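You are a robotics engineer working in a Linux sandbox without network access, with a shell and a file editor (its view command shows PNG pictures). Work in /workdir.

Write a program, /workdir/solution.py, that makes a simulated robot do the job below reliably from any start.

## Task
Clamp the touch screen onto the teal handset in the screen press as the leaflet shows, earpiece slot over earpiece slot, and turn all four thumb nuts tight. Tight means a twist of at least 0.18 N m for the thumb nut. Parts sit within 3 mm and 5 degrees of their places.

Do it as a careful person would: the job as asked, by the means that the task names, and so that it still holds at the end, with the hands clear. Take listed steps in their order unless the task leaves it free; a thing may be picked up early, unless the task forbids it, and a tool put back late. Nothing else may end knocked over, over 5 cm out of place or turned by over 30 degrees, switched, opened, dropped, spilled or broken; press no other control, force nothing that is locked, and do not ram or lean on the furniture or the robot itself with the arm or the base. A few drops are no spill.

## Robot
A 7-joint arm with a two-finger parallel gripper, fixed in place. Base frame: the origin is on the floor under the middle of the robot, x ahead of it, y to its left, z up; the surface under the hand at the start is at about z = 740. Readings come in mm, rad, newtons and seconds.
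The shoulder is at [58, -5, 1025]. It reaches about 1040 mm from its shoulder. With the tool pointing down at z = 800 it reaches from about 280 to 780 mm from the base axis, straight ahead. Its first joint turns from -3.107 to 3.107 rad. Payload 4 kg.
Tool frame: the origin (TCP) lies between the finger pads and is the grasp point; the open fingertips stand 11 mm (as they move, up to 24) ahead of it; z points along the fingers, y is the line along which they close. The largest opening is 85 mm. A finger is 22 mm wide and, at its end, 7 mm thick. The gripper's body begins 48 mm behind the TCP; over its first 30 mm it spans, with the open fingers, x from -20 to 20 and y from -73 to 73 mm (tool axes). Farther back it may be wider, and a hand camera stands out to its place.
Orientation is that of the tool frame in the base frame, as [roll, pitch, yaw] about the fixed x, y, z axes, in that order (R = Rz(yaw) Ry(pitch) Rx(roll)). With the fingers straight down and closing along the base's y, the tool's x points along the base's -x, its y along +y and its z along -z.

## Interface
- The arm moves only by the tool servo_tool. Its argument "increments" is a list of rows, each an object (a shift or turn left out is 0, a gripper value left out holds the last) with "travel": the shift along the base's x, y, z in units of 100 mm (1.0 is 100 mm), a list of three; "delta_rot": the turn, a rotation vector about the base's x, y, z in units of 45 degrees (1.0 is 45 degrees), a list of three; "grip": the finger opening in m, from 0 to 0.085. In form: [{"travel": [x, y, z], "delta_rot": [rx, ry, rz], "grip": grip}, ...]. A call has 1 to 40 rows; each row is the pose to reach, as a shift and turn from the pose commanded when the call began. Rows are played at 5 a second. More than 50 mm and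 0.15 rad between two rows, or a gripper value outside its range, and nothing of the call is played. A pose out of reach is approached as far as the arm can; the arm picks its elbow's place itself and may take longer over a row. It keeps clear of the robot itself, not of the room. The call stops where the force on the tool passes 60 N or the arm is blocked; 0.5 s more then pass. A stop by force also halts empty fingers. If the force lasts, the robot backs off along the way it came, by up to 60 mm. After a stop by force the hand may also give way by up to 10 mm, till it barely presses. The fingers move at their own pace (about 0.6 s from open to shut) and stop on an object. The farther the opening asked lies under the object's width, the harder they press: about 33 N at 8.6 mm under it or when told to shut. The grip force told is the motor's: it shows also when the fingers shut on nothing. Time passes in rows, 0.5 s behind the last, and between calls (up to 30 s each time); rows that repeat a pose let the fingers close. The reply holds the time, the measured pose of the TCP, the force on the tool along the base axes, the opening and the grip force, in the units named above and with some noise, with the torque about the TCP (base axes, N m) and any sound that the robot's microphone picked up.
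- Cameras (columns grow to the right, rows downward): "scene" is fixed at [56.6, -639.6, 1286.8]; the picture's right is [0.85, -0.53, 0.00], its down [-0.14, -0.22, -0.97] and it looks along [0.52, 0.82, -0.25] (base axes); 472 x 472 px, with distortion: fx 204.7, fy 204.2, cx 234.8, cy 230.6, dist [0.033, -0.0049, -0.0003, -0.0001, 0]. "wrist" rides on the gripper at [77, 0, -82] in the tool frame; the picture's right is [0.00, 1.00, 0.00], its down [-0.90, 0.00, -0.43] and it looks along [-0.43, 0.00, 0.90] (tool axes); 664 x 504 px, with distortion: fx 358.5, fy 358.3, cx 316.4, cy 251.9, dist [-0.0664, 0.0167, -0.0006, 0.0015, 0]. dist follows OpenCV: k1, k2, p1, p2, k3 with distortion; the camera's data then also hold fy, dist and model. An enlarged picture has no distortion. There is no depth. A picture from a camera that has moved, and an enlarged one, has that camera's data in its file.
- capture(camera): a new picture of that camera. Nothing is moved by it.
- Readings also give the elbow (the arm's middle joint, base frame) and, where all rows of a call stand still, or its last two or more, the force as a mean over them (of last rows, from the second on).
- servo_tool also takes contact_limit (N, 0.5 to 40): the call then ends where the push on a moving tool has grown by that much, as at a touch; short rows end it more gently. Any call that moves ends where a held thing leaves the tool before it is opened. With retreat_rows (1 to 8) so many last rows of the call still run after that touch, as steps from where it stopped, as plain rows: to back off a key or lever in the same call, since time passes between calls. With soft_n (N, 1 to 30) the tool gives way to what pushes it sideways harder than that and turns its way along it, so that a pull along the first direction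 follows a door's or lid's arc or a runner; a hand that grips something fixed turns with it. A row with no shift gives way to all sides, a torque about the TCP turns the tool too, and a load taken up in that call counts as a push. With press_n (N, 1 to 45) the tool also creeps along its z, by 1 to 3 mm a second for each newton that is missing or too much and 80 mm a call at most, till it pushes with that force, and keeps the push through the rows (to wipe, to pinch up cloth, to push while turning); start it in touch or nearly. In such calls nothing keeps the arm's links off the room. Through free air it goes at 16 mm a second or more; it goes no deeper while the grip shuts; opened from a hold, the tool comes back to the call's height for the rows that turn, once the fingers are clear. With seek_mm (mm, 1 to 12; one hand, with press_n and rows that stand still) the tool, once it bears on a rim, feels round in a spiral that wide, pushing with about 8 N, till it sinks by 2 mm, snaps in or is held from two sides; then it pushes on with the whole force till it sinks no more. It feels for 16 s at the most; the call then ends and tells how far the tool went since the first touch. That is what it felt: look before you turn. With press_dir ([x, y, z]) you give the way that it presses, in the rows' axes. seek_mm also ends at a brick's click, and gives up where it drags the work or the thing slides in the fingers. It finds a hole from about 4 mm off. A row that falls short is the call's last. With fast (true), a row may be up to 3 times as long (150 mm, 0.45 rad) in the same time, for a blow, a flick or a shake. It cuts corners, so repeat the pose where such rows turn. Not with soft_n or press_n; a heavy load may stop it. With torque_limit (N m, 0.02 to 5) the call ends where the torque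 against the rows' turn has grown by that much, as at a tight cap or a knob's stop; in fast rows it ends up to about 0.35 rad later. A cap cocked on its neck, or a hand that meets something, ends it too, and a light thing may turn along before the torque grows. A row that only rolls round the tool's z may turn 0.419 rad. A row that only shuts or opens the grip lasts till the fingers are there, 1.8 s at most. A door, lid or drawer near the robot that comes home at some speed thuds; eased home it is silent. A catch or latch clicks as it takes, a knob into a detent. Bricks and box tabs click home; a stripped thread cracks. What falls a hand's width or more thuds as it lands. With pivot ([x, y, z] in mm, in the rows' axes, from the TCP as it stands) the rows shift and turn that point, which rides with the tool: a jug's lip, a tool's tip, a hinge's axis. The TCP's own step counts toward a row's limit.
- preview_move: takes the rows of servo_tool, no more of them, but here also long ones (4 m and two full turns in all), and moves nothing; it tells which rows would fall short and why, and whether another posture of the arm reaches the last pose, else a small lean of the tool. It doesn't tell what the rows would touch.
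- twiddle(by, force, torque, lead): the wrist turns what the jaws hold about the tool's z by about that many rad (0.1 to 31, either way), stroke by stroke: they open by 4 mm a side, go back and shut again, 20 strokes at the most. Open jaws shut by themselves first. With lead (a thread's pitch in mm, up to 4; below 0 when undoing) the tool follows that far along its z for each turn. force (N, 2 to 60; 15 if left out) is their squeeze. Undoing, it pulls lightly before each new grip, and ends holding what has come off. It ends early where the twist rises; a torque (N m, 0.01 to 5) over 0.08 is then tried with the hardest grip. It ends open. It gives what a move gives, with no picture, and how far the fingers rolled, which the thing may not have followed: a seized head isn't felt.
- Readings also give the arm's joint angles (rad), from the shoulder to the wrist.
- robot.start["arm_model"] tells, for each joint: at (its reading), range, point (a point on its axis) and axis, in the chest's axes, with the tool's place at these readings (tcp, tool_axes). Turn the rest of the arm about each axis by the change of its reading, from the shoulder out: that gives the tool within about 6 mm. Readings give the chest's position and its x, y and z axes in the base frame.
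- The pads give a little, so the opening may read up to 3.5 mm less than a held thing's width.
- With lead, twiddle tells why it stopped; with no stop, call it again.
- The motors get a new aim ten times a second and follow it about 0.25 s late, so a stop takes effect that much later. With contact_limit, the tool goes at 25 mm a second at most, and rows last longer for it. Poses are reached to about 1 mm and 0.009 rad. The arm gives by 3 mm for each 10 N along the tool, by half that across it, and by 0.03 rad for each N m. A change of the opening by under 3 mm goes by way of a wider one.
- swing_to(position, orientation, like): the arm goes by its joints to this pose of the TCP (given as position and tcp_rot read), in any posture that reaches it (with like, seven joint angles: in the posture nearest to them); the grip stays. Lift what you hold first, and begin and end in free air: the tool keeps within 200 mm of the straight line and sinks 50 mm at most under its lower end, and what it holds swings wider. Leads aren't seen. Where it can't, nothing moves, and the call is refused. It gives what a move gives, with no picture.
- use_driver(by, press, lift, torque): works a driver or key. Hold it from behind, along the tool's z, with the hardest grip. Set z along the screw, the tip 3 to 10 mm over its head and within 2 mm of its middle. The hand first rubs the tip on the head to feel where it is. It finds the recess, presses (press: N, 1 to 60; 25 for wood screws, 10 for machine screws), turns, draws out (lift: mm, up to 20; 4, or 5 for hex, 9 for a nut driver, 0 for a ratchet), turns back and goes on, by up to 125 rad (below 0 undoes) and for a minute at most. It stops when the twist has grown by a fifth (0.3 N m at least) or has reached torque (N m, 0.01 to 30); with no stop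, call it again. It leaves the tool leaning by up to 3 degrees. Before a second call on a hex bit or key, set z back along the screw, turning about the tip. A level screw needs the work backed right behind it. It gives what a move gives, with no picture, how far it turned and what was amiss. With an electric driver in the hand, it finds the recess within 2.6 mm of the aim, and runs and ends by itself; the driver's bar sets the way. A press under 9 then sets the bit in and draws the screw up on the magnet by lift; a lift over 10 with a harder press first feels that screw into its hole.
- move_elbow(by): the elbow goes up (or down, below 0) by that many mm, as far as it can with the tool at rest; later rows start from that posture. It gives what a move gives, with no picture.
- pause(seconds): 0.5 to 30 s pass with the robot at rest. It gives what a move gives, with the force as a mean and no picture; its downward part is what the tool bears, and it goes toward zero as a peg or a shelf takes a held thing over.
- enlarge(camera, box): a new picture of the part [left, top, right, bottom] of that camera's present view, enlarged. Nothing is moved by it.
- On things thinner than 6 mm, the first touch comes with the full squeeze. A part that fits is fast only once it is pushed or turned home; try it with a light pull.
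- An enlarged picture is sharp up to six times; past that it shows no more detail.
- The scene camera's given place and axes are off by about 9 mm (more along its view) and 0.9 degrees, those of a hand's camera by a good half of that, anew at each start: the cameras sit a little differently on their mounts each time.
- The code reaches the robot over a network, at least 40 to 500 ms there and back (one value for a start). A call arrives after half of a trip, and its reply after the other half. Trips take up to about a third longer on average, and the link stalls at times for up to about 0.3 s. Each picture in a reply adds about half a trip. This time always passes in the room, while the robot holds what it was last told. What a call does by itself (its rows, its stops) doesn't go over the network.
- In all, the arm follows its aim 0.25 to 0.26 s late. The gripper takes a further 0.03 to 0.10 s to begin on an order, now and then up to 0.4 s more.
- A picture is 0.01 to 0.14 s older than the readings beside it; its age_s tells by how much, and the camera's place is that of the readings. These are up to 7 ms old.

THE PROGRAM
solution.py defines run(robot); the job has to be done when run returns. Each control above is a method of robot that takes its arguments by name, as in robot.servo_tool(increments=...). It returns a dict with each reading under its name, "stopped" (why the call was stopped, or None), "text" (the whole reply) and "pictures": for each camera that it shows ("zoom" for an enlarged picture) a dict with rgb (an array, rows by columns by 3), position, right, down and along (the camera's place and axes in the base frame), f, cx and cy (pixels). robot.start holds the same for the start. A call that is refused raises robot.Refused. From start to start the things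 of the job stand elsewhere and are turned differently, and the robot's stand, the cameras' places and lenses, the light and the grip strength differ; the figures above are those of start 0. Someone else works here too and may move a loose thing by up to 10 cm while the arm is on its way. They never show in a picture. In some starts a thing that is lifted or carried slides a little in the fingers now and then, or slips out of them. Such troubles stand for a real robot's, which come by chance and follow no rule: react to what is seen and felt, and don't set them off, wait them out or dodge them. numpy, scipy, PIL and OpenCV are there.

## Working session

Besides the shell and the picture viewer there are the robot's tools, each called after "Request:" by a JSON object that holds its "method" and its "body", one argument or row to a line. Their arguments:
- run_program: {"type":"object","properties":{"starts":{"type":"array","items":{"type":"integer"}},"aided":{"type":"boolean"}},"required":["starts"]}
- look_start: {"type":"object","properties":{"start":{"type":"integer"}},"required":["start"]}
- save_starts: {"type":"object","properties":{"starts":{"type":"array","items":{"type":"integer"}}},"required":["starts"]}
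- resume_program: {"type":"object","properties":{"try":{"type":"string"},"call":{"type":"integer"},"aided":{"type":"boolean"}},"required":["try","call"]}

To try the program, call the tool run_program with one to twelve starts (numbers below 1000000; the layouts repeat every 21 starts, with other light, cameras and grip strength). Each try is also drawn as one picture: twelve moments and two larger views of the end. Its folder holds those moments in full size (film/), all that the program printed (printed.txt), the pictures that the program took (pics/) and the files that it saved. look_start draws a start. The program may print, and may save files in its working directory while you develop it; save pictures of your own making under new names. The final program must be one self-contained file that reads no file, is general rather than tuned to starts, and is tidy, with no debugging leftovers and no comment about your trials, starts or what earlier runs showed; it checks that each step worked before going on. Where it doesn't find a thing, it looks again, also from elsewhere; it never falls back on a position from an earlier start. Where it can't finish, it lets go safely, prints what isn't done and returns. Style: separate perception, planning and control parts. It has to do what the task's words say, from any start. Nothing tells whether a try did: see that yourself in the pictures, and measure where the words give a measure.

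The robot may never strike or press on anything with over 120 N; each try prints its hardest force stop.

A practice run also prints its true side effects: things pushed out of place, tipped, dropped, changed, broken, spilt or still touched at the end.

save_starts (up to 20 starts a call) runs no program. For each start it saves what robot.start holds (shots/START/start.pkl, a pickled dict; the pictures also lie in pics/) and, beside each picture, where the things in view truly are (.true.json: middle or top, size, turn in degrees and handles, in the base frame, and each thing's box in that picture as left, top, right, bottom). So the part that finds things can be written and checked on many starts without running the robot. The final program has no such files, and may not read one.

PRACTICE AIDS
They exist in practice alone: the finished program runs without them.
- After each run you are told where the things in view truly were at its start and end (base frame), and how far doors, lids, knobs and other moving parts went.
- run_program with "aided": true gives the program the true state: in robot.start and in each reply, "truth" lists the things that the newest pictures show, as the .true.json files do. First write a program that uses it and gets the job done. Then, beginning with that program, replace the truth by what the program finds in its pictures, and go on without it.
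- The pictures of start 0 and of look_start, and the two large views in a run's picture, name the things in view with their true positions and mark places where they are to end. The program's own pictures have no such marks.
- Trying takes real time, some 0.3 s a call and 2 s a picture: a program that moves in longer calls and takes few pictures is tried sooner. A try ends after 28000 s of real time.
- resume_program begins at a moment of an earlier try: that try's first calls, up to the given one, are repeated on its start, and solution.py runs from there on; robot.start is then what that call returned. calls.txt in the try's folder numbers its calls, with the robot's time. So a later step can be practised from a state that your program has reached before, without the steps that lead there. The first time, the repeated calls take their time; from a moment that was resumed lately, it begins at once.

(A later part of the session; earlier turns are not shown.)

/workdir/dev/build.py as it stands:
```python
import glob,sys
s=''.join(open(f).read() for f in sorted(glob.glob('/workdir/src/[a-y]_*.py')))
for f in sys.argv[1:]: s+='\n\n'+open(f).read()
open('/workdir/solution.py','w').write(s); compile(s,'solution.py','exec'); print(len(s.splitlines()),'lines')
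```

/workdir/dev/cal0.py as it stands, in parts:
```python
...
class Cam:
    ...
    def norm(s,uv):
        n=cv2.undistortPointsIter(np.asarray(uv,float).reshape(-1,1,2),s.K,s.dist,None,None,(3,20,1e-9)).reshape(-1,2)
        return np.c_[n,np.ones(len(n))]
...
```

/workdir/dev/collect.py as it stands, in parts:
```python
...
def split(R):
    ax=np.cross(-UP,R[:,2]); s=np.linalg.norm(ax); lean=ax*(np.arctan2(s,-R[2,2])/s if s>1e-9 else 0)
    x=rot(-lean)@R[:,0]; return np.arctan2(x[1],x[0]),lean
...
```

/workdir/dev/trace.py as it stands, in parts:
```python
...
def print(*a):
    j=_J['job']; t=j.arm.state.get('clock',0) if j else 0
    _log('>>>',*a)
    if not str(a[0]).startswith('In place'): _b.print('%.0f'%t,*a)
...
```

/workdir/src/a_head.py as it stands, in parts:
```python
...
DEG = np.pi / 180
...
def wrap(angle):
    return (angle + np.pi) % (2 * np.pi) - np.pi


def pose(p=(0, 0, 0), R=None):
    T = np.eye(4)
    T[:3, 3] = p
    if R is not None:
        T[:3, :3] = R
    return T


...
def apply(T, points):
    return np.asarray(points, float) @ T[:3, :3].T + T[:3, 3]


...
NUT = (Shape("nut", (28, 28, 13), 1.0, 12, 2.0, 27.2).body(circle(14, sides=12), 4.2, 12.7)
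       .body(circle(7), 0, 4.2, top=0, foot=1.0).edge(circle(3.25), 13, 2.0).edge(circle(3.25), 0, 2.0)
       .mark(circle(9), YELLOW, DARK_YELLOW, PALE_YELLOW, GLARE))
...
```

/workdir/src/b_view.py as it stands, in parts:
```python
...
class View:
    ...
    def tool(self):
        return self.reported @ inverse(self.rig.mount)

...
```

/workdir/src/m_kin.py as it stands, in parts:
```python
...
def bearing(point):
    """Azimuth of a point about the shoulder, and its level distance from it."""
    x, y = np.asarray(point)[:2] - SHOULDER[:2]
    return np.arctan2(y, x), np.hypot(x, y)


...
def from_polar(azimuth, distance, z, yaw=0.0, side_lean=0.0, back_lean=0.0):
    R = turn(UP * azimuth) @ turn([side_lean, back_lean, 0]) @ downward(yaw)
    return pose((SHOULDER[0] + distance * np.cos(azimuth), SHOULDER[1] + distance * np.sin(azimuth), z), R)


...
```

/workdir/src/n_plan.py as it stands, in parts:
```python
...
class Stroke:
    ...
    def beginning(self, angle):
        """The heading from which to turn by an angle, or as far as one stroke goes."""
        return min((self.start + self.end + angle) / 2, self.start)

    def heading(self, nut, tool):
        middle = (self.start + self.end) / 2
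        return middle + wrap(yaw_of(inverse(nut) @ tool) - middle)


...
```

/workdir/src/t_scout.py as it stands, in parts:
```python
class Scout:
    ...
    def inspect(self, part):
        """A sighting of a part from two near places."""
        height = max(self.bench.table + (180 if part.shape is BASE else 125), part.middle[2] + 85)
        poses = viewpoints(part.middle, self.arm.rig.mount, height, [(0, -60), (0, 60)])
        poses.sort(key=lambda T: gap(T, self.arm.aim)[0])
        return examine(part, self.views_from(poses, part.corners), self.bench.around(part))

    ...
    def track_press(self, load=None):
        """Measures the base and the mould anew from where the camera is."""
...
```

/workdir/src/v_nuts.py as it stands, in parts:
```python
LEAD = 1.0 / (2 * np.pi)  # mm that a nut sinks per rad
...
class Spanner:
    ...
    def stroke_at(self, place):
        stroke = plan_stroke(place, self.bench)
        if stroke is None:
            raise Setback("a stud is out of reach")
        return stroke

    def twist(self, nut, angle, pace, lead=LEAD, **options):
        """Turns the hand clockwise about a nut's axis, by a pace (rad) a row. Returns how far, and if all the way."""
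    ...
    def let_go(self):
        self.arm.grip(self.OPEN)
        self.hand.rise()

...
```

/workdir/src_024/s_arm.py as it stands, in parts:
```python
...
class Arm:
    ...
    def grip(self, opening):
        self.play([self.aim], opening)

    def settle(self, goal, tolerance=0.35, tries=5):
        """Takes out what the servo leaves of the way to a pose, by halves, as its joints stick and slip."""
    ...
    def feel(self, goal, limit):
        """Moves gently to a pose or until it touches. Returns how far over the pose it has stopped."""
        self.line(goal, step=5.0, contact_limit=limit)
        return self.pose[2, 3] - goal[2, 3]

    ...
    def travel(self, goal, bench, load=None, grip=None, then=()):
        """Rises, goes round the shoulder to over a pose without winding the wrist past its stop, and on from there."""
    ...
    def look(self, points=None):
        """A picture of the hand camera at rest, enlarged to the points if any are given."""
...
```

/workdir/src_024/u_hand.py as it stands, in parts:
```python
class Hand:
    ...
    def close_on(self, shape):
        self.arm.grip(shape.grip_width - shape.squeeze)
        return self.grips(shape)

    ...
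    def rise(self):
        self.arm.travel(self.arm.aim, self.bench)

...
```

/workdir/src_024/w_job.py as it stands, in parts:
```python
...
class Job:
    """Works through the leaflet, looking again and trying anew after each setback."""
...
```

```bash
cd /workdir && grep -v "look #\|settle\|travel\|fit base" runs/026_start59/trace.txt | sed 's/  */ /g' | cut -c1-170 | tail -52
```

```text
1005 1687.1 _work/feel r8 [313.09 469.89 835.75] y100 F [-0.9 0.5 0.7] Mz -0.03 w 38.0 gf 0.0 
1009 1690.7 _work/close_on/grip r1 [312.69 470.79 835.65] y100 F [-0.06 -0.15 0.27] Mz 0.0 w 26.5 gf 26.0 
1010 1692.0 _work r3 [312.69 470.79 835.65] y100 F [-0.34 -0.01 -0.23] Mz 0.22 w 26.5 gf 26.2 
1011 1693.2 _work r3 [312.68 470.79 835.65] y99 F [ 0.02 -0.43 -0.04] Mz 0.35 w 26.5 gf 25.7 
1012 1695.9 _work pause r0 [312.68 470.79 835.65] y99 F [ 0.35 -0.13 0.08] Mz 0.35 w 27.4 gf 25.9 
1013 1697.0 _work/grip r1 [312.68 470.79 835.65] y99 F [ 0. -0.32 0.16] Mz -0.01 w 37.9 gf 0.1 
1014 1698.2 _work r3 [311.85 470.48 868.85] y90 F [1. 0.2 1. ] Mz 0.0 w 37.9 gf 0.0 
>>> nut 1 0.007:0.22 0.014:0.35 after 2 s 0.35 | nut turned -1.1 deg
1020 1704.2 _work/feel r8 [357.64 349.82 834.99] y85 F [-0.1 -0.3 0.2] Mz 0.0 w 37.9 gf 0.1 
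1023 1707.3 _work/close_on/grip r1 [358.14 348.92 835.19] y86 F [-0.1 -0.03 0.12] Mz 0.02 w 26.8 gf 25.4 
1024 1708.6 _work r3 [358.14 348.92 835.19] y86 F [ 0.11 -0.12 -0.32] Mz 0.31 w 26.8 gf 26.1 
1025 1711.2 _work pause r0 [358.14 348.92 835.19] y86 F [ 0.24 -0.11 -0.01] Mz 0.22 w 26.8 gf 25.5 
1026 1712.3 _work/grip r1 [358.14 348.92 835.29] y85 F [-0.06 -0.11 -0.21] Mz 0.02 w 38.2 gf 0.0 
1027 1713.3 _work r2 [358.18 350.66 869.19] y77 F [ 0. -1.7 -0.6] Mz 0.01 w 38.2 gf 0.2 
>>> nut 2 0.003:0.31 after 2 s 0.22 | nut turned -0.2 deg
1038 1724.4 _work/feel r8 [270.16 405.01 835.73] y78 F [ 0.2 -1. -0.6] Mz 0.02 w 38.2 gf 0.1 
1040 1726.4 _work/close_on/grip r1 [271.06 405.81 835.83] y78 F [-0.21 -0.01 -0.22] Mz 0.0 w 28.0 gf 26.1 
1041 1727.7 _work r3 [271.06 405.71 835.83] y77 F [ 0.05 -0.16 0.13] Mz 0.24 w 28.0 gf 25.9 
1042 1730.3 _work pause r0 [271.06 405.71 835.83] y77 F [-0.04 -0.19 0.14] Mz 0.05 w 28.0 gf 25.8 
1043 1731.4 _work/grip r1 [271.06 405.81 835.93] y77 F [ 0.3 -0.09 -0.09] Mz -0.01 w 37.8 gf 0.2 
1044 1732.6 _work r3 [272.05 406.44 869.93] y91 F [ 0.9 0.4 -0.1] Mz -0.01 w 37.8 gf 0.0 
>>> nut 3 0.014:0.24 after 2 s 0.05 | nut turned -1.0 deg
1053 1742.0 _work/feel r8 [400.45 412.91 835.1 ] y80 F [ 0.2 -0.5 0.8] Mz 0.02 w 37.8 gf 0.0 
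1054 1743.1 _work/close_on/grip r1 [400.05 413.11 835.7 ] y80 F [-0.97 0.1 0.19] Mz 0.03 w 28.1 gf 25.9 
1055 1744.3 _work r3 [400.15 413.02 835.6 ] y79 F [-2.87 0.18 0.3 ] Mz 0.15 w 28.1 gf 25.5 
1056 1745.6 _work r3 [400.14 412.92 835.6 ] y78 F [-2.88 -0.53 0.54] Mz 0.09 w 28.1 gf 25.4 
1057 1746.9 _work r3 [400.14 412.92 835.6 ] y78 F [-3.12 0.02 0.45] Mz 0.13 w 28.1 gf 25.8 
1058 1748.1 _work r3 [400.13 412.82 835.6 ] y77 F [-2.63 -0.47 -0.05] Mz 0.11 w 28.1 gf 25.6 
1059 1749.4 _work r3 [400.22 412.82 835.6 ] y76 F [-2.13 -0.1 0.28] Mz 0.14 w 28.1 gf 25.6 
1060 1750.6 _work r3 [400.12 412.93 835.5 ] y75 F [-2.87 -0.29 0.44] Mz 0.01 w 28.1 gf 25.8 
1061 1751.9 _work r3 [400.11 413.03 835.5 ] y75 F [-3.12 -0.01 0.54] Mz 0.11 w 28.1 gf 25.3 
1062 1753.1 _work r3 [400.21 412.93 835.5 ] y74 F [-3.56 -0.42 0.3 ] Mz 0.11 w 28.1 gf 25.6 
1063 1754.4 _work r3 [400.2 412.93 835.5 ] y73 F [-3.07 -0.1 0.36] Mz 0.1 w 28.1 gf 25.5 
1064 1755.8 _work r3 [400.19 412.74 835.5 ] y73 F [-3.35 0.13 0.5 ] Mz 0.11 w 28.1 gf 25.5 
1065 1757.0 _work r3 [400.19 412.74 835.4 ] y72 F [-3.39 0. 0.34] Mz 0.07 w 28.1 gf 25.5 
1066 1758.3 _work r3 [400.18 412.64 835.4 ] y71 F [-3.35 -0.15 0.17] Mz 0.04 w 27.8 gf 26.0 
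1067 1759.6 _work r3 [400.08 412.64 835.4 ] y71 F [-3.69 0.19 0.24] Mz 0.08 w 27.8 gf 25.4 
1068 1760.8 _work r3 [399.87 412.45 835.2 ] y70 F [-3.06 0.06 0.37] Mz 0.1 w 27.8 gf 26.0 
1069 1763.5 _work pause r0 [399.87 412.45 835.2 ] y70 F [-3.61 0.06 0.36] Mz 0.05 w 27.8 gf 25.5 
1070 1764.5 _work/grip r1 [401.37 412.25 835.2 ] y70 F [-1.31 0.01 0.2 ] Mz 0.03 w 37.6 gf 0.1 
1071 1765.8 _work r3 [400.55 412.72 870.3 ] y79 F [-0.5 0.4 -0.7] Mz 0.03 w 37.6 gf 0.1 
>>> nut 4 0.008:0.15 0.024:0.09 0.031:0.13 0.043:0.11 0.057:0.14 0.075:0.01 0.080:0.11 0.094:0.11 0.108:0.10 0.122:0.11 0.132:0.07 0.146:0.04 0.157:0.08 0.170:0.10 after 
>>> Not done: tightening the nuts.
cpu 6.036334139 wall 1433.6975057125092 03:55
```

```bash
cd /workdir && cat > dev/exp_tight.py <<'E'
def _work(j):
    arm,sp,bench=j.arm,j.spanner,j.bench
    j.hand.rise()
    for t in j.threads[::-1]:
        t.height=70.1
        stroke=sp.stroke_at(t.pose(bench)); h=stroke.start-1.3
        arm.travel(stroke.tool(t.pose(bench),h),bench,grip=38); j.scout.track_press()
        nut=t.pose(bench)
        def yaw():
            arm.look(apply(nut,NUT.corners))
            T=_J['truth']; T=T if isinstance(T,list) else T.get('things',T)
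            c=[x for x in T if 'nut' in str(x.get('name','')) and np.linalg.norm(np.array(x['middle'][:2])-nut[:2,3])<12]
            if not c: return 'none'
            return [v for k,v in c[0].items() if 'turn' in k][0]
        y0=yaw()
        arm.feel(stroke.tool(nut,h),6); arm.settle(stroke.tool(nut,h),tolerance=0.6,tries=3)
        j.hand.close_on(NUT); out=['end of job %s;'%y0]
        for lim in (0.1,0.14,0.18,0.24):
            a,whole=sp.twist(nut,-0.15,0.03,torque_limit=lim); out.append('undo@%.2f hand %.2f %s nut %s;'%(lim,a,'' if whole else 'STOP',yaw()))
        arm.grip(38); sp.twist(nut,stroke.heading(nut,arm.aim)-h,0.13,lead=0); j.hand.close_on(NUT)
        a,_=sp.twist(nut,-1.2,0.1); out.append('undone hand %.2f nut %s;'%(a,yaw()))
        for lim in (0.1,0.14,0.18,0.18,0.22,0.26,0.3,0.3):
            arm.grip(38); arm.settle(stroke.tool(nut,stroke.heading(nut,arm.aim)),tolerance=0.6,tries=3); j.hand.close_on(NUT)
            room=stroke.heading(nut,arm.aim)-stroke.end
            if room<0.3: break
            a,whole=sp.twist(nut,min(room,1.4),0.04,torque_limit=lim); out.append('@%.2f hand %.2f %s nut %s;'%(lim,a,'' if whole else 'STOP',yaw()))
        sp.let_go()
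        print(t.seat.label,' '.join(out))
Job.work=_work
E
python3 - <<'E'
import glob,json
f=sorted(glob.glob('/workdir/shots/*/pics/*wrist*.true.json'))[0]; print(open(f).read()[:500])
E
python3 dev/build.py dev/trace.py dev/resume.py dev/exp_tight.py
```

```text
{"time_s": 0.0, "things": [{"name": "press base", "centre": [586.0, 355.0, 779.0], "size": [200.0, 140.0, 78.0], "yaw": -92.0, "tilt": 0, "foot_top_z": [740.0, 818.0], "box": [417, 218, 614, 356]}, {"name": "alignment mould", "centre": [677.0, 125.0, 759.0], "size": [174.0, 70.0, 28.0], "yaw": 175.0, "tilt": 0, "foot_top_z": [745.0, 773.0], "box": [283, 279, 351, 396]}, {"name": "glued teal handset", "centre": [491.0, 620.0, 756.0], "size": [126.0, 58.0, 7.0], "yaw": -92.0, "tilt": 0, "foot_top_
2123 lines
```

```bash
cd /workdir && sed -i "s/x\['middle'\]/x['centre']/; s/return \[v for k,v in c\[0\].items() if 'turn' in k\]\[0\]/return c[0]['yaw']/" dev/exp_tight.py && python3 dev/build.py dev/trace.py dev/resume.py dev/exp_tight.py
```

```text
2123 lines
```

Request:
{"method": "resume_program", "body": {
  "try": "025_start59",
  "call": 1000,
  "aided": true
}}

```text
start 59: the program ran to its end; ended at 1947 s after 231 calls; force stops 0; side effects: none; picture: runs/027_start59/film.png
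truly, at the start (base frame, mm): press base middle [336.0, 409.0, 779.0], turned 57.0 degrees; alignment mould middle [563.0, 377.0, 758.0], turned 50.0 degrees; glued teal handset middle [147.0, 540.0, 756.0], turned -42.0 degrees; touch screen middle [91.0, 479.0, 754.0], turned -42.0 degrees; silicone pad middle [259.0, 663.0, 756.0], turned -42.0 degrees; pressure plate middle [203.0, 602.0, 758.0], turned -42.0 degrees; clamp bar middle [708.0, 271.0, 750.0], turned -113.0 degrees; clamp bar middle [433.0, 258.0, 749.0], turned -69.0 degrees; nylon collar middle [614.0, 72.0, 749.0], turned -118.0 degrees; nylon collar middle [611.0, 222.0, 749.0], turned 79.0 degrees; nylon collar middle [657.0, 26.0, 744.0], turned 68.0 degrees; nylon collar middle [652.0, 241.0, 749.0], turned -29.0 degrees; thumb nut middle [325.0, 202.0, 746.0], turned 60.0 degrees; thumb nut middle [451.0, 122.0, 751.0], turned 136.0 degrees; thumb nut middle [364.0, 144.0, 749.0], turned -92.0 degrees; thumb nut middle [696.0, 78.0, 746.0], turned 34.0 degrees
truly, at the end (base frame, mm): press base middle [336.0, 409.0, 779.0], turned 57.0 degrees; alignment mould middle [336.0, 409.0, 770.0], turned 57.0 degrees; glued teal handset middle [336.0, 409.0, 767.0], turned 57.0 degrees; touch screen middle [335.0, 409.0, 772.0], turned 57.0 degrees; silicone pad middle [336.0, 408.0, 776.0], turned -123.0 degrees; pressure plate middle [336.0, 409.0, 784.0], turned -123.0 degrees; clamp bar middle [314.0, 378.0, 795.0], turned -123.0 degrees; clamp bar middle [356.0, 441.0, 795.0], turned -123.0 degrees; nylon collar middle [313.0, 469.0, 805.0], turned -50.0 degrees; nylon collar middle [358.0, 349.0, 806.0], turned 125.0 degrees; nylon collar middle [399.0, 413.0, 806.0], turned 132.0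 degrees; nylon collar middle [271.0, 406.0, 805.0], turned 15.0 degrees; thumb nut middle [271.0, 406.0, 816.0], turned 179.0 degrees; thumb nut middle [313.0, 470.0, 816.0], turned -51.0 degrees; thumb nut middle [400.0, 413.0, 816.0], turned 159.0 degrees; thumb nut middle [358.0, 349.0, 817.0], turned -154.0 degrees
1746 nut 4 end of job 169.0; undo@0.10 hand -0.13 STOP nut 169.0; undo@0.14 hand -0.01 STOP nut 169.0; undo@0.18 hand -0.01 STOP nut 170.0; undo@0.24 hand -0.03 STOP nut 172.0; undone hand -1.19 nut -130.0; @0.10 hand 0.07 STOP nut -134.0; @0.14 hand 0.24 STOP nut -147.0; @0.18 hand 0.17 STOP nut -157.0; @0.18 hand 0.07 STOP nut -161.0; @0.22 hand 0.11 STOP nut -168.0; @0.26 hand 0.17 STOP nut -178.0; @0.30 hand 0.41 STOP nut 159.0; @0.30 hand 0.02 STOP nut 158.0;
1809 nut 3 end of job 167.0; undo@0.10 hand 0.00 STOP nut 168.0; undo@0.14 hand 0.00 STOP nut 170.0; undo@0.18 hand -0.01 STOP nut 172.0; undo@0.24 hand -0.01 STOP nut 173.0; undone hand -1.19 nut -118.0; @0.10 hand 0.04 STOP nut -121.0; @0.14 hand 0.16 STOP nut -130.0; @0.18 hand 0.22 STOP nut -143.0; @0.18 hand 0.03 STOP nut -145.0; @0.22 hand 0.12 STOP nut -152.0; @0.26 hand 0.29 STOP nut -168.0; @0.30 hand 0.06 STOP nut -172.0; @0.30 hand 0.17 STOP nut 179.0;
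1874 nut 2 end of job -154.0; undo@0.10 hand -0.15  nut -146.0; undo@0.14 hand -0.15  nut -138.0; undo@0.18 hand -0.15  nut -129.0; undo@0.24 hand -0.15  nut -120.0; undone hand -1.20 nut -52.0; @0.10 hand 0.99 STOP nut -101.0; @0.14 hand 0.78 STOP nut -145.0; @0.18 hand 0.18 STOP nut -154.0; @0.18 hand 0.02 STOP nut -154.0; @0.22 hand 0.02 STOP nut -154.0; @0.26 hand 0.02 STOP nut -154.0; @0.30 hand 0.00 STOP nut -154.0; @0.30 hand 0.00 STOP nut -154.0;
1944 nut 1 end of job -50.0; undo@0.10 hand -0.03 STOP nut -50.0; undo@0.14 hand -0.01 STOP nut -49.0; undo@0.18 hand -0.14  nut -41.0; undo@0.24 hand -0.15  nut -33.0; undone hand -1.20 nut 36.0; @0.10 hand 1.13 STOP nut -28.0; @0.14 hand 0.11 STOP nut -35.0; @0.18 hand 0.29 STOP nut -49.0; @0.18 hand 0.03 STOP nut -49.0; @0.22 hand 0.39 STOP nut -49.0; @0.26 hand 0.03 STOP nut -51.0; @0.30 hand 0.00 STOP nut -51.0; @0.30 hand 0.00 STOP nut -51.0;
1946 Not done: tightening the nuts.
```

```bash
cd /workdir && cat > dev/exp_lib.py <<'E'
class Lab:
    def __init__(s,j):
        s.j,s.arm,s.sp,s.bench=j,j.arm,j.spanner,j.bench; s.cum={}; s.last={}; s.at=None
        for t in j.threads: t.height=70.1
    def truth(s):
        T=_J['truth']; return T if isinstance(T,list) else T.get('things',T)
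    def entry(s,t):
        nut=t.pose(s.bench); s.arm.look(apply(nut,NUT.corners))
        c=[x for x in s.truth() if 'nut' in x['name'] and np.linalg.norm(np.array(x['centre'][:2])-nut[:2,3])<12]
        return c[0] if c else None
    def note(s,t,hand):
        e=s.entry(t); k=t.seat.label
        if e is None: return 'none'
        y=e['yaw']*DEG
        if k in s.last: s.cum[k]+=hand+wrap(s.last[k]-y-hand)
        else: s.cum[k]=0.0
        s.last[k]=y; t.height=70.1-s.cum[k]*LEAD
        return '%.2f(z%.0f)'%(s.cum[k],e['centre'][2])
    def goto(s,t):
        if s.at is t: return
        if s.at is not None: s.sp.let_go()
        s.stroke=s.sp.stroke_at(t.pose(s.bench)); h=s.stroke.beginning(0.1)
        s.arm.travel(s.stroke.tool(t.pose(s.bench),h),s.bench,grip=38); s.j.scout.track_press(); s.note(t,0)
        s.arm.feel(s.stroke.tool(t.pose(s.bench),h),6); s.at=t
    def move(s,t,angle,limit=None,pace=0.13):
        s.goto(t); arm,sp,st=s.arm,s.sp,s.stroke; left=abs(angle); sg=np.sign(angle); r=''
        while left>0.05:
            nut=t.pose(s.bench); arm.grip(38); h=st.heading(nut,arm.aim)
            room=h-st.end if sg>0 else st.start-h
            if room<min(left,1.0):
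                h2=st.start if sg>0 else st.end; sp.twist(nut,h-h2,0.4 if st.pitch==0 else 0.13,lead=0); h=h2; room=st.start-st.end
            arm.settle(st.tool(nut,h),tolerance=0.6,tries=3); s.j.hand.close_on(NUT)
            a,whole=sp.twist(nut,sg*min(left,room),pace,**({} if limit is None else dict(torque_limit=limit)))
            left-=abs(a); r=s.note(t,a)
            if not whole: return r+'S'
        return r
    def curve(s,t,limits,span=8.0,sg=1,pace=0.05):
        print(t.seat.label,'up' if sg>0 else 'undo',' '.join('%.2f:%s'%(l,s.move(t,sg*span,l,pace)) for l in limits))
    def stack(s):
        if s.at is not None: s.sp.let_go(); s.at=None
        s.j.scout.inspect(s.bench.base)
        print(' '.join('%s%s/t%s'%(x['name'].split()[-1][:4],x['foot_top_z'],x['tilt']) for x in s.truth() if 'board' not in x['name']).replace('.0',''))
E
cat > dev/exp_tight.py <<'E'
def _work(j):
    L=Lab(j); T=j.threads; j.hand.rise(); L.stack()
    L.goto(T[0]); print(L.entry(T[0]))
    for t in T: print(t.seat.label,'loosened',L.move(t,-8.0,pace=0.3))
    print(j.arm.state['text'])
    L.stack()
    for t in (T[1],T[3]):
        L.curve(t,(0.08,0.12,0.16,0.2,0.24,0.3,0.3),span=12.0,pace=0.08)
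        print(j.arm.state['text'])
        L.stack()
        L.curve(t,(0.08,0.12,0.16,0.2),span=0.2,sg=-1,pace=0.03)
        print('loosened',L.move(t,-8.0-L.cum[t.seat.label],pace=0.3))
    L.stack()
Job.work=_work
E
python3 dev/build.py dev/trace.py dev/resume.py dev/exp_lib.py dev/exp_tight.py
```

```text
2152 lines
```

Request:
{"method": "resume_program", "body": {
  "try": "025_start59",
  "call": 1000,
  "aided": true
}}

```text
start 59: the program ran to its end; ended at 2124 s after 325 calls; force stops 0; side effects: none; picture: runs/028_start59/film.png
truly, at the start (base frame, mm): press base middle [336.0, 409.0, 779.0], turned 57.0 degrees; alignment mould middle [563.0, 377.0, 758.0], turned 50.0 degrees; glued teal handset middle [147.0, 540.0, 756.0], turned -42.0 degrees; touch screen middle [91.0, 479.0, 754.0], turned -42.0 degrees; silicone pad middle [259.0, 663.0, 756.0], turned -42.0 degrees; pressure plate middle [203.0, 602.0, 758.0], turned -42.0 degrees; clamp bar middle [708.0, 271.0, 750.0], turned -113.0 degrees; clamp bar middle [433.0, 258.0, 749.0], turned -69.0 degrees; nylon collar middle [614.0, 72.0, 749.0], turned -118.0 degrees; nylon collar middle [611.0, 222.0, 749.0], turned 79.0 degrees; nylon collar middle [657.0, 26.0, 744.0], turned 68.0 degrees; nylon collar middle [652.0, 241.0, 749.0], turned -29.0 degrees; thumb nut middle [325.0, 202.0, 746.0], turned 60.0 degrees; thumb nut middle [451.0, 122.0, 751.0], turned 136.0 degrees; thumb nut middle [364.0, 144.0, 749.0], turned -92.0 degrees; thumb nut middle [696.0, 78.0, 746.0], turned 34.0 degrees
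truly, at the end (base frame, mm): press base middle [335.0, 409.0, 779.0], turned 57.0 degrees; alignment mould middle [335.0, 408.0, 770.0], turned 57.0 degrees; glued teal handset middle [335.0, 408.0, 767.0], turned 57.0 degrees; touch screen middle [335.0, 408.0, 772.0], turned 57.0 degrees; silicone pad middle [335.0, 408.0, 777.0], turned -123.0 degrees; pressure plate middle [335.0, 408.0, 785.0], turned -123.0 degrees; clamp bar middle [314.0, 377.0, 796.0], turned -123.0 degrees; clamp bar middle [356.0, 441.0, 796.0], turned -122.0 degrees; nylon collar middle [358.0, 349.0, 806.0], turned 126.0 degrees; nylon collar middle [399.0, 413.0, 806.0], turned 133.0 degrees; nylon collar middle [272.0, 404.0, 806.0], turned 15.0 degrees; thumb nut middle [271.0, 405.0, 818.0], turned -104.0 degrees; thumb nut middle [312.0, 469.0, 818.0], turned 33.0 degrees; thumb nut middle [400.0, 412.0, 818.0], turned -113.0 degrees; thumb nut middle [359.0, 349.0, 818.0], turned -65.0 degrees; layer parts board middle [171.0, 566.0, 746.0], turned -42.0 degrees
]/t0 nut[811, 824]/t0 nut[811, 824]/t0 nut[811, 824]/t0 nut[811, 824]/t0
1899 nut 2 up 0.08:-2.43(z817)S 0.12:-2.41(z817)S 0.16:-2.39(z817)S 0.20:-2.36(z817)S 0.24:-2.36(z817)S 0.30:-2.36(z817)S 0.30:-2.36(z817)S
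1899 clock: 1898.7
position: [357.9, 348.7, 835.5]
tcp_rot: [3.14, -0.004, 2.374]
ft_force: [0.3, 0.0, -0.5]
torque: [0.04, -0.02, 0.11]
width: 26.4
gripper_force: 25.9
joint angles: [0.194, 0.997, -1.22, 1.74, 1.019, 1.182, 0.654]
elbow: [407.8, 57.6, 1256.1]
joints allow a turn about the tool's z of: [5.585, -2.618]
chest position: [0.0, 0.0, 1024.9]
chest axes: [[1.0, 0.0, 0.0], [0.0, 1.0, 0.0], [0.0, 0.0, 1.0]]
stopped in row 2: the torque grew by the amount asked; the commanded pose is now the measured one
1909 base[740, 818]/t0 moul[756, 784]/t0 hand[764, 771]/t0 scre[771, 774]/t0 pad[774, 780]/t0 plat[780, 790]/t0 bar[789, 802]/t0 bar[790, 802]/t0 coll[802, 811]/t0 coll[801, 810]/t0 coll[802, 811]/t0 coll[802, 811]/t0 nut[811, 824]/t0 nut[811, 824]/t0 nut[811, 824]/t0 nut[810, 823]/t0
1940 nut 2 undo 0.08:-2.58(z817) 0.12:-2.79(z817) 0.16:-3.00(z817) 0.20:-3.21(z817)
1956 loosened -7.85(z818)
2044 nut 4 up 0.08:-1.40(z817)S 0.12:-0.86(z817)S 0.16:-0.10(z817)S 0.20:0.65(z816)S 0.24:0.75(z816)S 0.30:0.77(z816)S 0.30:0.77(z816)S
2044 clock: 2044.2
position: [399.4, 412.8, 834.9]
tcp_rot: [3.138, 0.002, 0.183]
ft_force: [0.0, -0.1, 0.6]
torque: [-0.06, 0.01, 0.09]
width: 25.9
gripper_force: 25.9
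joint angles: [0.449, 0.911, -0.822, 1.454, 0.712, 1.093, -1.229]
elbow: [360.3, 140.6, 1284.0]
joints allow a turn about the tool's z of: [3.142, -4.538]
chest position: [0.0, 0.0, 1024.9]
chest axes: [[1.0, 0.0, 0.0], [0.0, 1.0, 0.0], [0.0, 0.0, 1.0]]
stopped in row 2: the torque grew by the amount asked; the commanded pose is now the measured one
2053 base[740, 818]/t0 moul[756, 784]/t0 hand[763, 771]/t1 scre[770, 774]/t1 pad[773, 780]/t1 plat[779, 790]/t1 bar[790, 802]/t0 bar[789, 802]/t1 coll[802, 811]/t1 coll[802, 811]/t0 coll[801, 810]/t1 coll[802, 811]/t0 nut[811, 824]/t0 nut[811, 824]/t0 nut[810, 823]/t0 nut[811, 824]/t0
2083 nut 4 undo 0.08:0.77(z816)S 0.12:0.77(z816)S 0.16:0.75(z816)S 0.20:0.56(z816)
2113 loosened -7.64(z818)
2121 base[740, 818]/t0 moul[756, 784]/t0 hand[764, 771]/t0 scre[771, 774]/t0 pad[774, 780]/t0 plat[780, 790]/t0 bar[790, 802]/t0 bar[790, 802]/t0 coll[802, 811]/t0 coll[802, 811]/t0 coll[802, 811]/t0 coll[802, 811]/t0 nut[811, 824]/t0 nut[811, 824]/t0 nut[811, 824]/t0 nut[811, 824]/t0
2124 Not done: tightening the nuts.
```

```bash
cd /workdir && head -24 runs/028_start59/printed.txt | cut -c1-420; grep -n "twist \|/twist" runs/028_start59/trace.txt | sed 's/  */ /g' | cut -c1-150 | sed -n '30,64p'
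```

```text
1685 base[740, 818]/t0 moul[756, 784]/t0 hand[763, 770]/t0 scre[770, 773]/t0 pad[773, 779]/t0 plat[779, 789]/t0 bar[789, 801]/t0 bar[789, 801]/t0 coll[801, 810]/t0 coll[801, 810]/t0 coll[801, 810]/t0 coll[801, 810]/t0 nut[810, 823]/t0 nut[810, 823]/t0 nut[810, 823]/t0 nut[810, 823]/t0
1691 {'name': 'thumb nut', 'centre': [313.0, 470.0, 816.0], 'size': [28.0, 28.0, 13.0], 'yaw': -50.0, 'tilt': 0, 'foot_top_z': [810.0, 823.0]}
1722 nut 1 loosened -7.70(z818)
1756 nut 2 loosened -7.73(z818)
1793 nut 3 loosened -7.82(z818)
1830 nut 4 loosened -7.61(z818)
1830 clock: 1830.3
position: [398.7, 413.0, 836.6]
tcp_rot: [3.136, 0.002, 0.742]
ft_force: [-3.2, -4.1, 1.6]
torque: [-0.24, -0.17, -0.02]
width: 26.2
gripper_force: 25.9
joint angles: [0.785, 0.752, -0.171, 1.471, 0.152, 0.934, -0.26]
elbow: [265.0, 201.8, 1331.3]
joints allow a turn about the tool's z of: [3.665, -4.014]
chest position: [-0.1, -0.1, 1024.9]
chest axes: [[1.0, 0.0, 0.0001], [0.0, 1.0, 0.0001], [-0.0001, -0.0001, 1.0]]
1836 base[740, 818]/t0 moul[756, 784]/t0 hand[764, 771]/t0 scre[771, 774]/t0 pad[774, 780]/t0 plat[780, 790]/t0 bar[790, 802]/t0 bar[790, 802]/t0 coll[802, 811]/t0 coll[802, 811]/t0 coll[802, 811]/t0 coll[802, 811]/t0 nut[811, 824]/t0 nut[811, 824]/t0 nut[811, 824]/t0 nut[811, 824]/t0
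1899 nut 2 up 0.08:-2.43(z817)S 0.12:-2.41(z817)S 0.16:-2.39(z817)S 0.20:-2.36(z817)S 0.24:-2.36(z817)S 0.30:-2.36(z817)S 0.30:-2.36(z817)S
1899 clock: 1898.7
position: [357.9, 348.7, 835.5]
tcp_rot: [3.14, -0.004, 2.374]
ft_force: [0.3, 0.0, -0.5]
103: twist -1.90 of -1.90 True
115:1090 1804.9 _work/move/twist r8 [399.41 413.11 836.42] y168 F [-1. -1. 0.2] Mz 0.02 w 25.9 gf 25.4 
116: twist -1.99 of -2.00 True
119:1093 1810.3 _work/move/twist r12 [400.28 413.24 835.6 ] y-66 F [ 0.1 0.4 -0.1] Mz 0.02 w 38.6 gf 0.1 
120: twist 4.09 of 4.09 True
125:1098 1818.5 _work/move/twist r15 [399.25 412.87 835.7 ] y169 F [-2.1 -4.7 0. ] Mz -0.03 w 25.9 gf 26.2 
126: twist -4.11 of -4.10 True
129:1101 1824.2 _work/move/twist r12 [398.39 415.21 836.91] y-67 F [0.4 0.4 0.3] Mz -0.01 w 37.9 gf 0.1 
130: twist 4.11 of 4.11 True
135:1106 1830.3 _work/move/twist r8 [399.01 413.31 836.61] y42 F [-3.2 -4.1 1.6] Mz -0.02 w 26.2 gf 25.9 
136: twist -1.90 of -1.90 True
166:1120 1850.8 curve/move/twist r28 [357.82 349.52 836.22] y-68 F [ 0.5 0.6 -0.5] Mz -0.05 w 27.1 gf 25.4 
167: twist 2.10 of 2.10 True
170:1123 1856.1 curve/move/twist r12 [358.74 350.78 836.09] y167 F [-0.8 0.9 -0.8] Mz 0.01 w 38.0 gf 0.0 
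171: twist -4.10 of -4.10 True
174:1126 1866.0 curve/move/twist r36 [357.86 348.5 836.29] y4 F [-3.2 1.1 0.2] Mz 0.03 w 28.0 gf 25.8 
175:1127 1868.2 curve/move/twist r17 [358.52 348.1 835.99] y-25 F [-0.3 0.5 -1. ] Mz -0.04 w 27.8 gf 26.1 STOP row 8: the torque grew by the amount as
176: twist 3.34 of 4.10 False
179:1130 1873.3 curve/move/twist r10 [357.18 350.03 835.58] y167 F [ 0.3 -0.1 0.1] Mz -0.02 w 38.2 gf 0.1 
180: twist -3.35 of -3.34 True
184:1134 1877.3 curve/move/twist r36 [357.62 349.53 836.28] y161 F [-0.7 0.6 0.3] Mz -0.05 w 28.2 gf 25.8 STOP row 3: the torque grew by the amount as
185: twist 0.10 of 4.10 False
191:1140 1884.4 curve/move/twist r36 [357.49 349.23 834.92] y139 F [-0.7 -0.8 0.2] Mz 0.04 w 25.9 gf 26.1 STOP row 7: the torque grew by the amount as
192: twist 0.38 of 4.00 False
196:1144 1888.0 curve/move/twist r36 [357.7 348.93 834.54] y137 F [-1.2 0.6 0.3] Mz 0.07 w 25.7 gf 25.5 STOP row 3: the torque grew by the amount aske
197: twist 0.04 of 3.62 False
202:1149 1892.2 curve/move/twist r36 [358.2 348.32 835.1 ] y136 F [-0.5 0.7 -0.4] Mz 0.07 w 25.9 gf 26.1 STOP row 2: the torque grew by the amount ask
203: twist 0.01 of 3.58 False
207:1153 1895.4 curve/move/twist r36 [357.98 348.76 835.21] y137 F [-0.1 -0.2 0.3] Mz 0.09 w 25.9 gf 25.8 STOP row 2: the torque grew by the amount as
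208: twist 0.00 of 3.57 False
212:1157 1898.7 curve/move/twist r36 [357.29 348.66 835.22] y136 F [ 0.3 0. -0.5] Mz 0.11 w 26.4 gf 25.9 STOP row 2: the torque grew by the amount ask
213: twist 0.01 of 3.57 False
248:1175 1922.2 curve/move/twist r8 [358.62 349.55 835.29] y64 F [0.3 0.6 0.1] Mz -0.03 w 26.1 gf 25.8 
249: twist -0.20 of -0.20 True
254:1180 1927.8 curve/move/twist r8 [358.03 349.99 836.41] y75 F [-0.7 2.8 0.9] Mz -0.04 w 26.0 gf 26.4 
```

```bash
cd /workdir && cat > dev/exp_tight.py <<'E'
def _work(j):
    L=Lab(j); T=j.threads; j.hand.rise()
    for t in T: L.move(t,-7.0,pace=0.35)
    def to(t,c,**k): return L.move(t,c-L.cum[t.seat.label],**k)
    for c3 in (-7,-7,-5,-4.3,-3.6,-2.9,-2.2):
        if abs(c3-L.cum['nut 3'])>0.4: print('nut 3 at',to(T[2],c3,pace=0.2,limit=0.25))
        to(T[1],-4.5,pace=0.2,limit=0.2)
        L.curve(T[1],(0.09,0.15,0.22,0.3,0.3),span=8.0,pace=0.08)
        print('   yaw',L.last['nut 2']/DEG,[x['yaw'] for x in L.truth() if 'collar' in x['name']],'undo',[L.move(T[1],-0.15,l,0.03) for l in (0.08,0.14)])
        to(T[1],-7,pace=0.35)
Job.work=_work
E
python3 dev/build.py dev/trace.py dev/resume.py dev/exp_lib.py dev/exp_tight.py; for r in runs/025_start6[45] runs/025_start59; do echo $r; grep -h "tightened" $r/trace.txt | awk '{printf "n%s:%s%s ", $3,$5,($8=="True"?"T":"")}'; echo; done
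```

```text
2149 lines
runs/025_start64
n1:2.39 n2:2.39 n3:2.40 n4:2.40 n1:2.39 n2:2.40 n3:2.40 n4:2.40 n1:1.16T n2:0.83T n3:1.12T n4:0.63T n1:0.37T n2:0.04T n3:0.35T n4:0.04T 
runs/025_start65
n1:2.40 n2:2.40 n3:2.40 n4:2.39 n1:2.39 n2:2.39 n3:2.41 n4:2.40 n1:1.18T n2:0.72T n3:1.51T n4:1.19T n1:0.39T n2:0.03T n3:0.03T n4:0.42T 
runs/025_start59
n1:2.40 n2:2.40 n3:2.40 n4:2.40 n1:2.40 n2:2.40 n3:2.40 n4:2.39 n1:0.83T n2:1.24T n3:2.08T n4:1.02T n1:0.40T n2:0.45T n3:0.56T n4:0.31T 
```

Request:
{"method": "resume_program", "body": {
  "try": "025_start59",
  "call": 1000,
  "aided": true
}}

```text
start 59: the program ran to its end; ended at 2433 s after 601 calls; force stops 0; side effects: none; picture: runs/029_start59/film.png
truly, at the start (base frame, mm): press base middle [336.0, 409.0, 779.0], turned 57.0 degrees; alignment mould middle [563.0, 377.0, 758.0], turned 50.0 degrees; glued teal handset middle [147.0, 540.0, 756.0], turned -42.0 degrees; touch screen middle [91.0, 479.0, 754.0], turned -42.0 degrees; silicone pad middle [259.0, 663.0, 756.0], turned -42.0 degrees; pressure plate middle [203.0, 602.0, 758.0], turned -42.0 degrees; clamp bar middle [708.0, 271.0, 750.0], turned -113.0 degrees; clamp bar middle [433.0, 258.0, 749.0], turned -69.0 degrees; nylon collar middle [614.0, 72.0, 749.0], turned -118.0 degrees; nylon collar middle [611.0, 222.0, 749.0], turned 79.0 degrees; nylon collar middle [657.0, 26.0, 744.0], turned 68.0 degrees; nylon collar middle [652.0, 241.0, 749.0], turned -29.0 degrees; thumb nut middle [325.0, 202.0, 746.0], turned 60.0 degrees; thumb nut middle [451.0, 122.0, 751.0], turned 136.0 degrees; thumb nut middle [364.0, 144.0, 749.0], turned -92.0 degrees; thumb nut middle [696.0, 78.0, 746.0], turned 34.0 degrees
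truly, at the end (base frame, mm): press base middle [361.0, 373.0, 779.0], turned 72.0 degrees; alignment mould middle [361.0, 372.0, 770.0], turned 72.0 degrees; glued teal handset middle [361.0, 373.0, 767.0], turned 72.0 degrees; touch screen middle [361.0, 372.0, 772.0], turned 72.0 degrees; silicone pad middle [361.0, 372.0, 777.0], turned -108.0 degrees; pressure plate middle [361.0, 373.0, 785.0], turned -108.0 degrees; clamp bar middle [348.0, 337.0, 796.0], turned -108.0 degrees; clamp bar middle [373.0, 409.0, 796.0], turned -108.0 degrees; nylon collar middle [398.0, 321.0, 807.0], turned 140.0 degrees; nylon collar middle [300.0, 352.0, 806.0], turned 30.0 degrees; thumb nut middle [300.0, 353.0, 817.0], turned -51.0 degrees; thumb nut middle [323.0, 425.0, 817.0], turned -11.0 degrees; thumb nut middle [422.0, 393.0, 818.0], turned -157.0 degrees; thumb nut middle [399.0, 321.0, 818.0], turned -120.0 degrees; clamp parts board middle [562.0, 180.0, 742.0], turned -45.0 degrees; layer parts board middle [171.0, 566.0, 746.0], turned -42.0 degrees
1876 nut 2 up 0.09:-2.43(z817)S 0.15:-2.41(z817)S 0.22:-2.37(z817)S 0.30:-2.36(z817)S 0.30:-2.36(z817)S
1885    yaw -19.0 [-50.0, 125.0, 132.0, 15.0] undo ['-2.50(z817)', '-2.64(z817)']
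1948 nut 2 up 0.09:-2.39(z817)S 0.15:-2.36(z817)S 0.22:-2.36(z817)S 0.30:-2.36(z817)S 0.30:-2.36(z817)S
1959    yaw -19.0 [-50.0, 125.0, 132.0, 15.0] undo ['-2.46(z817)', '-2.60(z817)']
1989 nut 3 at -4.99(z817)
2044 nut 2 up 0.09:-2.50(z817)S 0.15:-2.37(z817)S 0.22:-2.41(z817)S 0.30:-2.36(z817)S 0.30:-2.34(z817)S
2054    yaw -20.0 [-50.0, 124.0, 132.0, 15.0] undo ['-2.36(z817)S', '-2.50(z817)']
2081 nut 3 at -4.21(z817)
2130 nut 2 up 0.09:-2.84(z817)S 0.15:-2.41(z817)S 0.22:-2.39(z817)S 0.30:-2.37(z817)S 0.30:-2.34(z817)S
2140    yaw -20.0 [-50.0, 124.0, 132.0, 15.0] undo ['-2.36(z817)S', '-2.50(z817)']
2168 nut 3 at -3.54(z817)
2219 nut 2 up 0.09:-2.97(z817)S 0.15:-2.43(z817)S 0.22:-2.37(z817)S 0.30:-2.36(z817)S 0.30:-2.36(z817)S
2227    yaw -19.0 [-50.0, 124.0, 132.0, 15.0] undo ['-2.37(z817)S', '-2.51(z817)']
2257 nut 3 at -2.91(z817)
2311 nut 2 up 0.09:-2.65(z817)S 0.15:-2.41(z817)S 0.22:-2.37(z817)S 0.30:-2.36(z817)S 0.30:-2.36(z817)S
2324    yaw -19.0 [-50.0, 124.0, 132.0, 15.0] undo ['-2.36(z817)S', '-2.50(z817)']
2352 nut 3 at -2.22(z817)
2402 nut 2 up 0.09:-3.72(z817)S 0.15:-2.43(z817)S 0.22:-2.36(z817)S 0.30:-2.36(z817)S 0.30:-2.36(z817)S
2412    yaw -19.0 [-50.0, 124.0, 132.0, 15.0] undo ['-2.36(z817)S', '-2.50(z817)']
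2433 The hand could not be taken clear: the arm was stopped on its way (stopped in row 4: the held thing left the tool; the commanded pose is now the measured one).
2433 Not done: tightening the nuts.
```

```bash
cd /workdir && cat > dev/exp_tight.py <<'E'
def _work(j):
    L=Lab(j); T=j.threads; j.hand.rise()
    for t in (T[1],T[0]):
      for pace in (0.03,0.08,0.2,0.4):
        out=[]
        for lim in (0.35,0.4,0.45,0.5,0.56,0.63,0.7):
            L.goto(t); h0=L.arm.pose
            r=L.move(t,0.9,lim,pace); out.append('%.2f:%s'%(lim,r))
            if not r.endswith('S') and len(out)>1 and not out[-2].endswith('S'): break
        print(t.seat.label,'pace',pace,' '.join(out))
    for t in (T[2],T[3]):
        L.curve(t,(0.3,0.35,0.4,0.45,0.5,0.56,0.63),span=1.5,pace=0.08)
    L.sp.let_go()
Job.work=_work
E
python3 dev/build.py dev/trace.py dev/resume.py dev/exp_lib.py dev/exp_tight.py
```

```text
2152 lines
```

Request:
{"method": "resume_program", "body": {
  "try": "025_start59",
  "call": 1000,
  "aided": true
}}

```text
start 59: the program ran to its end; ended at 2109 s after 301 calls; force stops 0; side effects: none; picture: runs/030_start59/film.png
truly, at the start (base frame, mm): press base middle [336.0, 409.0, 779.0], turned 57.0 degrees; alignment mould middle [563.0, 377.0, 758.0], turned 50.0 degrees; glued teal handset middle [147.0, 540.0, 756.0], turned -42.0 degrees; touch screen middle [91.0, 479.0, 754.0], turned -42.0 degrees; silicone pad middle [259.0, 663.0, 756.0], turned -42.0 degrees; pressure plate middle [203.0, 602.0, 758.0], turned -42.0 degrees; clamp bar middle [708.0, 271.0, 750.0], turned -113.0 degrees; clamp bar middle [433.0, 258.0, 749.0], turned -69.0 degrees; nylon collar middle [614.0, 72.0, 749.0], turned -118.0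 degrees; nylon collar middle [611.0, 222.0, 749.0], turned 79.0 degrees; nylon collar middle [657.0, 26.0, 744.0], turned 68.0 degrees; nylon collar middle [652.0, 241.0, 749.0], turned -29.0 degrees; thumb nut middle [325.0, 202.0, 746.0], turned 60.0 degrees; thumb nut middle [451.0, 122.0, 751.0], turned 136.0 degrees; thumb nut middle [364.0, 144.0, 749.0], turned -92.0 degrees; thumb nut middle [696.0, 78.0, 746.0], turned 34.0 degrees
truly, at the end (base frame, mm): press base middle [335.0, 409.0, 779.0], turned 56.0 degrees; alignment mould middle [335.0, 409.0, 770.0], turned 56.0 degrees; glued teal handset middle [335.0, 409.0, 767.0], turned 56.0 degrees; touch screen middle [335.0, 408.0, 772.0], turned 56.0 degrees; silicone pad middle [335.0, 408.0, 776.0], turned -124.0 degrees; pressure plate middle [335.0, 409.0, 784.0], turned -124.0 degrees; clamp bar middle [313.0, 378.0, 795.0], turned -124.0 degrees; clamp bar middle [356.0, 441.0, 795.0], turned -124.0 degrees; nylon collar middle [313.0, 469.0, 805.0], turned -50.0 degrees; nylon collar middle [357.0, 349.0, 806.0], turned 125.0 degrees; nylon collar middle [398.0, 412.0, 806.0], turned 132.0 degrees; nylon collar middle [271.0, 406.0, 805.0], turned 14.0 degrees; thumb nut middle [271.0, 406.0, 816.0], turned 125.0 degrees; thumb nut middle [313.0, 470.0, 816.0], turned -51.0 degrees; thumb nut middle [399.0, 412.0, 816.0], turned 158.0 degrees; thumb nut middle [357.0, 349.0, 817.0], turned -155.0 degrees
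1724 nut 2 pace 0.03 0.35:-0.02(z817)S 0.40:-0.00(z817)S 0.45:0.00(z817)S 0.50:0.00(z817) 0.56:0.00(z817)
1761 nut 2 pace 0.08 0.35:-0.00(z817)S 0.40:-0.00(z817)S 0.45:0.02(z817) 0.50:0.02(z817)
1786 nut 2 pace 0.2 0.35:0.02(z817)S 0.40:0.02(z817)S 0.45:0.02(z817) 0.50:0.02(z817)
1809 nut 2 pace 0.4 0.35:0.00(z817)S 0.40:0.00(z817)S 0.45:0.02(z817) 0.50:0.02(z817)
1866 nut 1 pace 0.03 0.35:-0.00(z816)S 0.40:0.02(z816)S 0.45:0.02(z816)S 0.50:0.02(z816)S 0.56:0.02(z816) 0.63:0.02(z816)
1892 nut 1 pace 0.08 0.35:0.02(z816)S 0.40:0.02(z816)S 0.45:0.02(z816)S 0.50:0.02(z816) 0.56:0.02(z816)
1921 nut 1 pace 0.2 0.35:-0.00(z816)S 0.40:0.02(z816)S 0.45:0.02(z816) 0.50:0.02(z816)
1949 nut 1 pace 0.4 0.35:0.02(z816)S 0.40:0.02(z816)S 0.45:0.02(z816) 0.50:0.02(z816)
2026 nut 3 up 0.30:0.02(z816)S 0.35:0.28(z816)S 0.40:0.35(z816)S 0.45:0.73(z816) 0.50:0.72(z816) 0.56:0.72(z816) 0.63:0.72(z816)
2101 nut 4 up 0.30:0.19(z816)S 0.35:0.19(z816)S 0.40:0.19(z816) 0.45:0.19(z816)S 0.50:0.19(z816) 0.56:0.19(z816) 0.63:0.19(z816)
2109 Not done: tightening the nuts.
```

```bash
cd /workdir && ls -t view | head -30; ls runs | head -8; ls runs/001*/pics 2>/dev/null | head -30; grep -n "=== state" runs/025_start59/trace.txt | tail -6; grep -n "=== state" runs/025_start65/trace.txt | tail -2;  grep -h "gf" runs/024_start47/trace.txt | tail -12 | head -3 | cut -c1-160; grep -n "=== state" runs/024_start47/trace.txt | tail -1
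```

```text
a.png
b.png
edg19.png
mos19.png
edg9.png
mos9.png
edg8.png
mos8.png
edg18.png
mos18.png
edg7.png
mos7.png
edg17.png
mos17.png
edg6.png
mos6.png
edg16.png
mos16.png
edg5.png
mos5.png
edg15.png
mos15.png
edg4.png
mos4.png
edg14.png
mos14.png
edg3.png
mos3.png
edg13.png
mos13.png
002_start1
003_start0
004_start0
005_start0
006_start0
007_start0
007_start12
007_start13
891:=== state 647 nut 4
930:=== state 672 tighten
993:=== state 717 tighten
1060:=== state 764 tighten
1124:=== state 810 tighten
1179:=== state 847 tighten
1045:=== state 742 tighten
1106:=== state 785 tighten
 826 1320.3 tighten/turn/twist            r31 [336.03 449.05 836.87] y100 F [-1.5  1.4 -0.3] Mz 0.12 w 25.9 gf 22.8 STOP row 8: the torque grew by the amount as
 827 1321.3 tighten/let_go/grip           r1 [336.23 448.65 836.97] y100 F [-0.28  0.2   0.14] Mz 0.02 w 38.5 gf 0.2  
 828 1322.3 let_go/rise/travel            r2 [336.13 447.95 868.87] y100 F [0.6 0.2 0.2] Mz 0.01 w 38.5 gf 0.1  
1285:=== state 715 tighten
```

```bash
cd /workdir && ls runs/002_start1/pics | head -20; ls view | grep -v "^edg\|^mos" | tr '\n' ' '
```

```text
000_scene.json
000_scene.png
000_wrist.json
000_wrist.png
a.png b.png c.png sheet_scene0.png sheet_scene1.png sheet_wrist0.png sheet_wrist1.png 
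```

```bash
cd /workdir && cat > dev/exp_tight.py <<'E'
def _work(j):
    j.hand.rise(); c=j.bench.leaflet.T[:3,3]; az,d=bearing(c)
    j.arm.travel(from_polar(az,560,j.bench.table+230,back_lean=-50*DEG),j.bench,grip=85)
    pts=apply(j.bench.leaflet.T,[(0,y,z) for y in (-140,140) for z in (-110,110)])
    v=j.arm.look(pts); cv2.imwrite('leaf.png',cv2.resize(v.rgb[...,::-1],None,fx=1.8,fy=1.8,interpolation=cv2.INTER_CUBIC))
    v=j.arm.look(apply(j.bench.leaflet.T,[(0,y,z) for y in (-100,100) for z in (-110,-20)])); cv2.imwrite('leaf2.png',cv2.resize(v.rgb[...,::-1],None,fx=1.8,fy=1.8,interpolation=cv2.INTER_CUBIC))
Job.work=_work
E
python3 dev/build.py dev/trace.py dev/resume.py dev/exp_tight.py
```

```text
2101 lines
```

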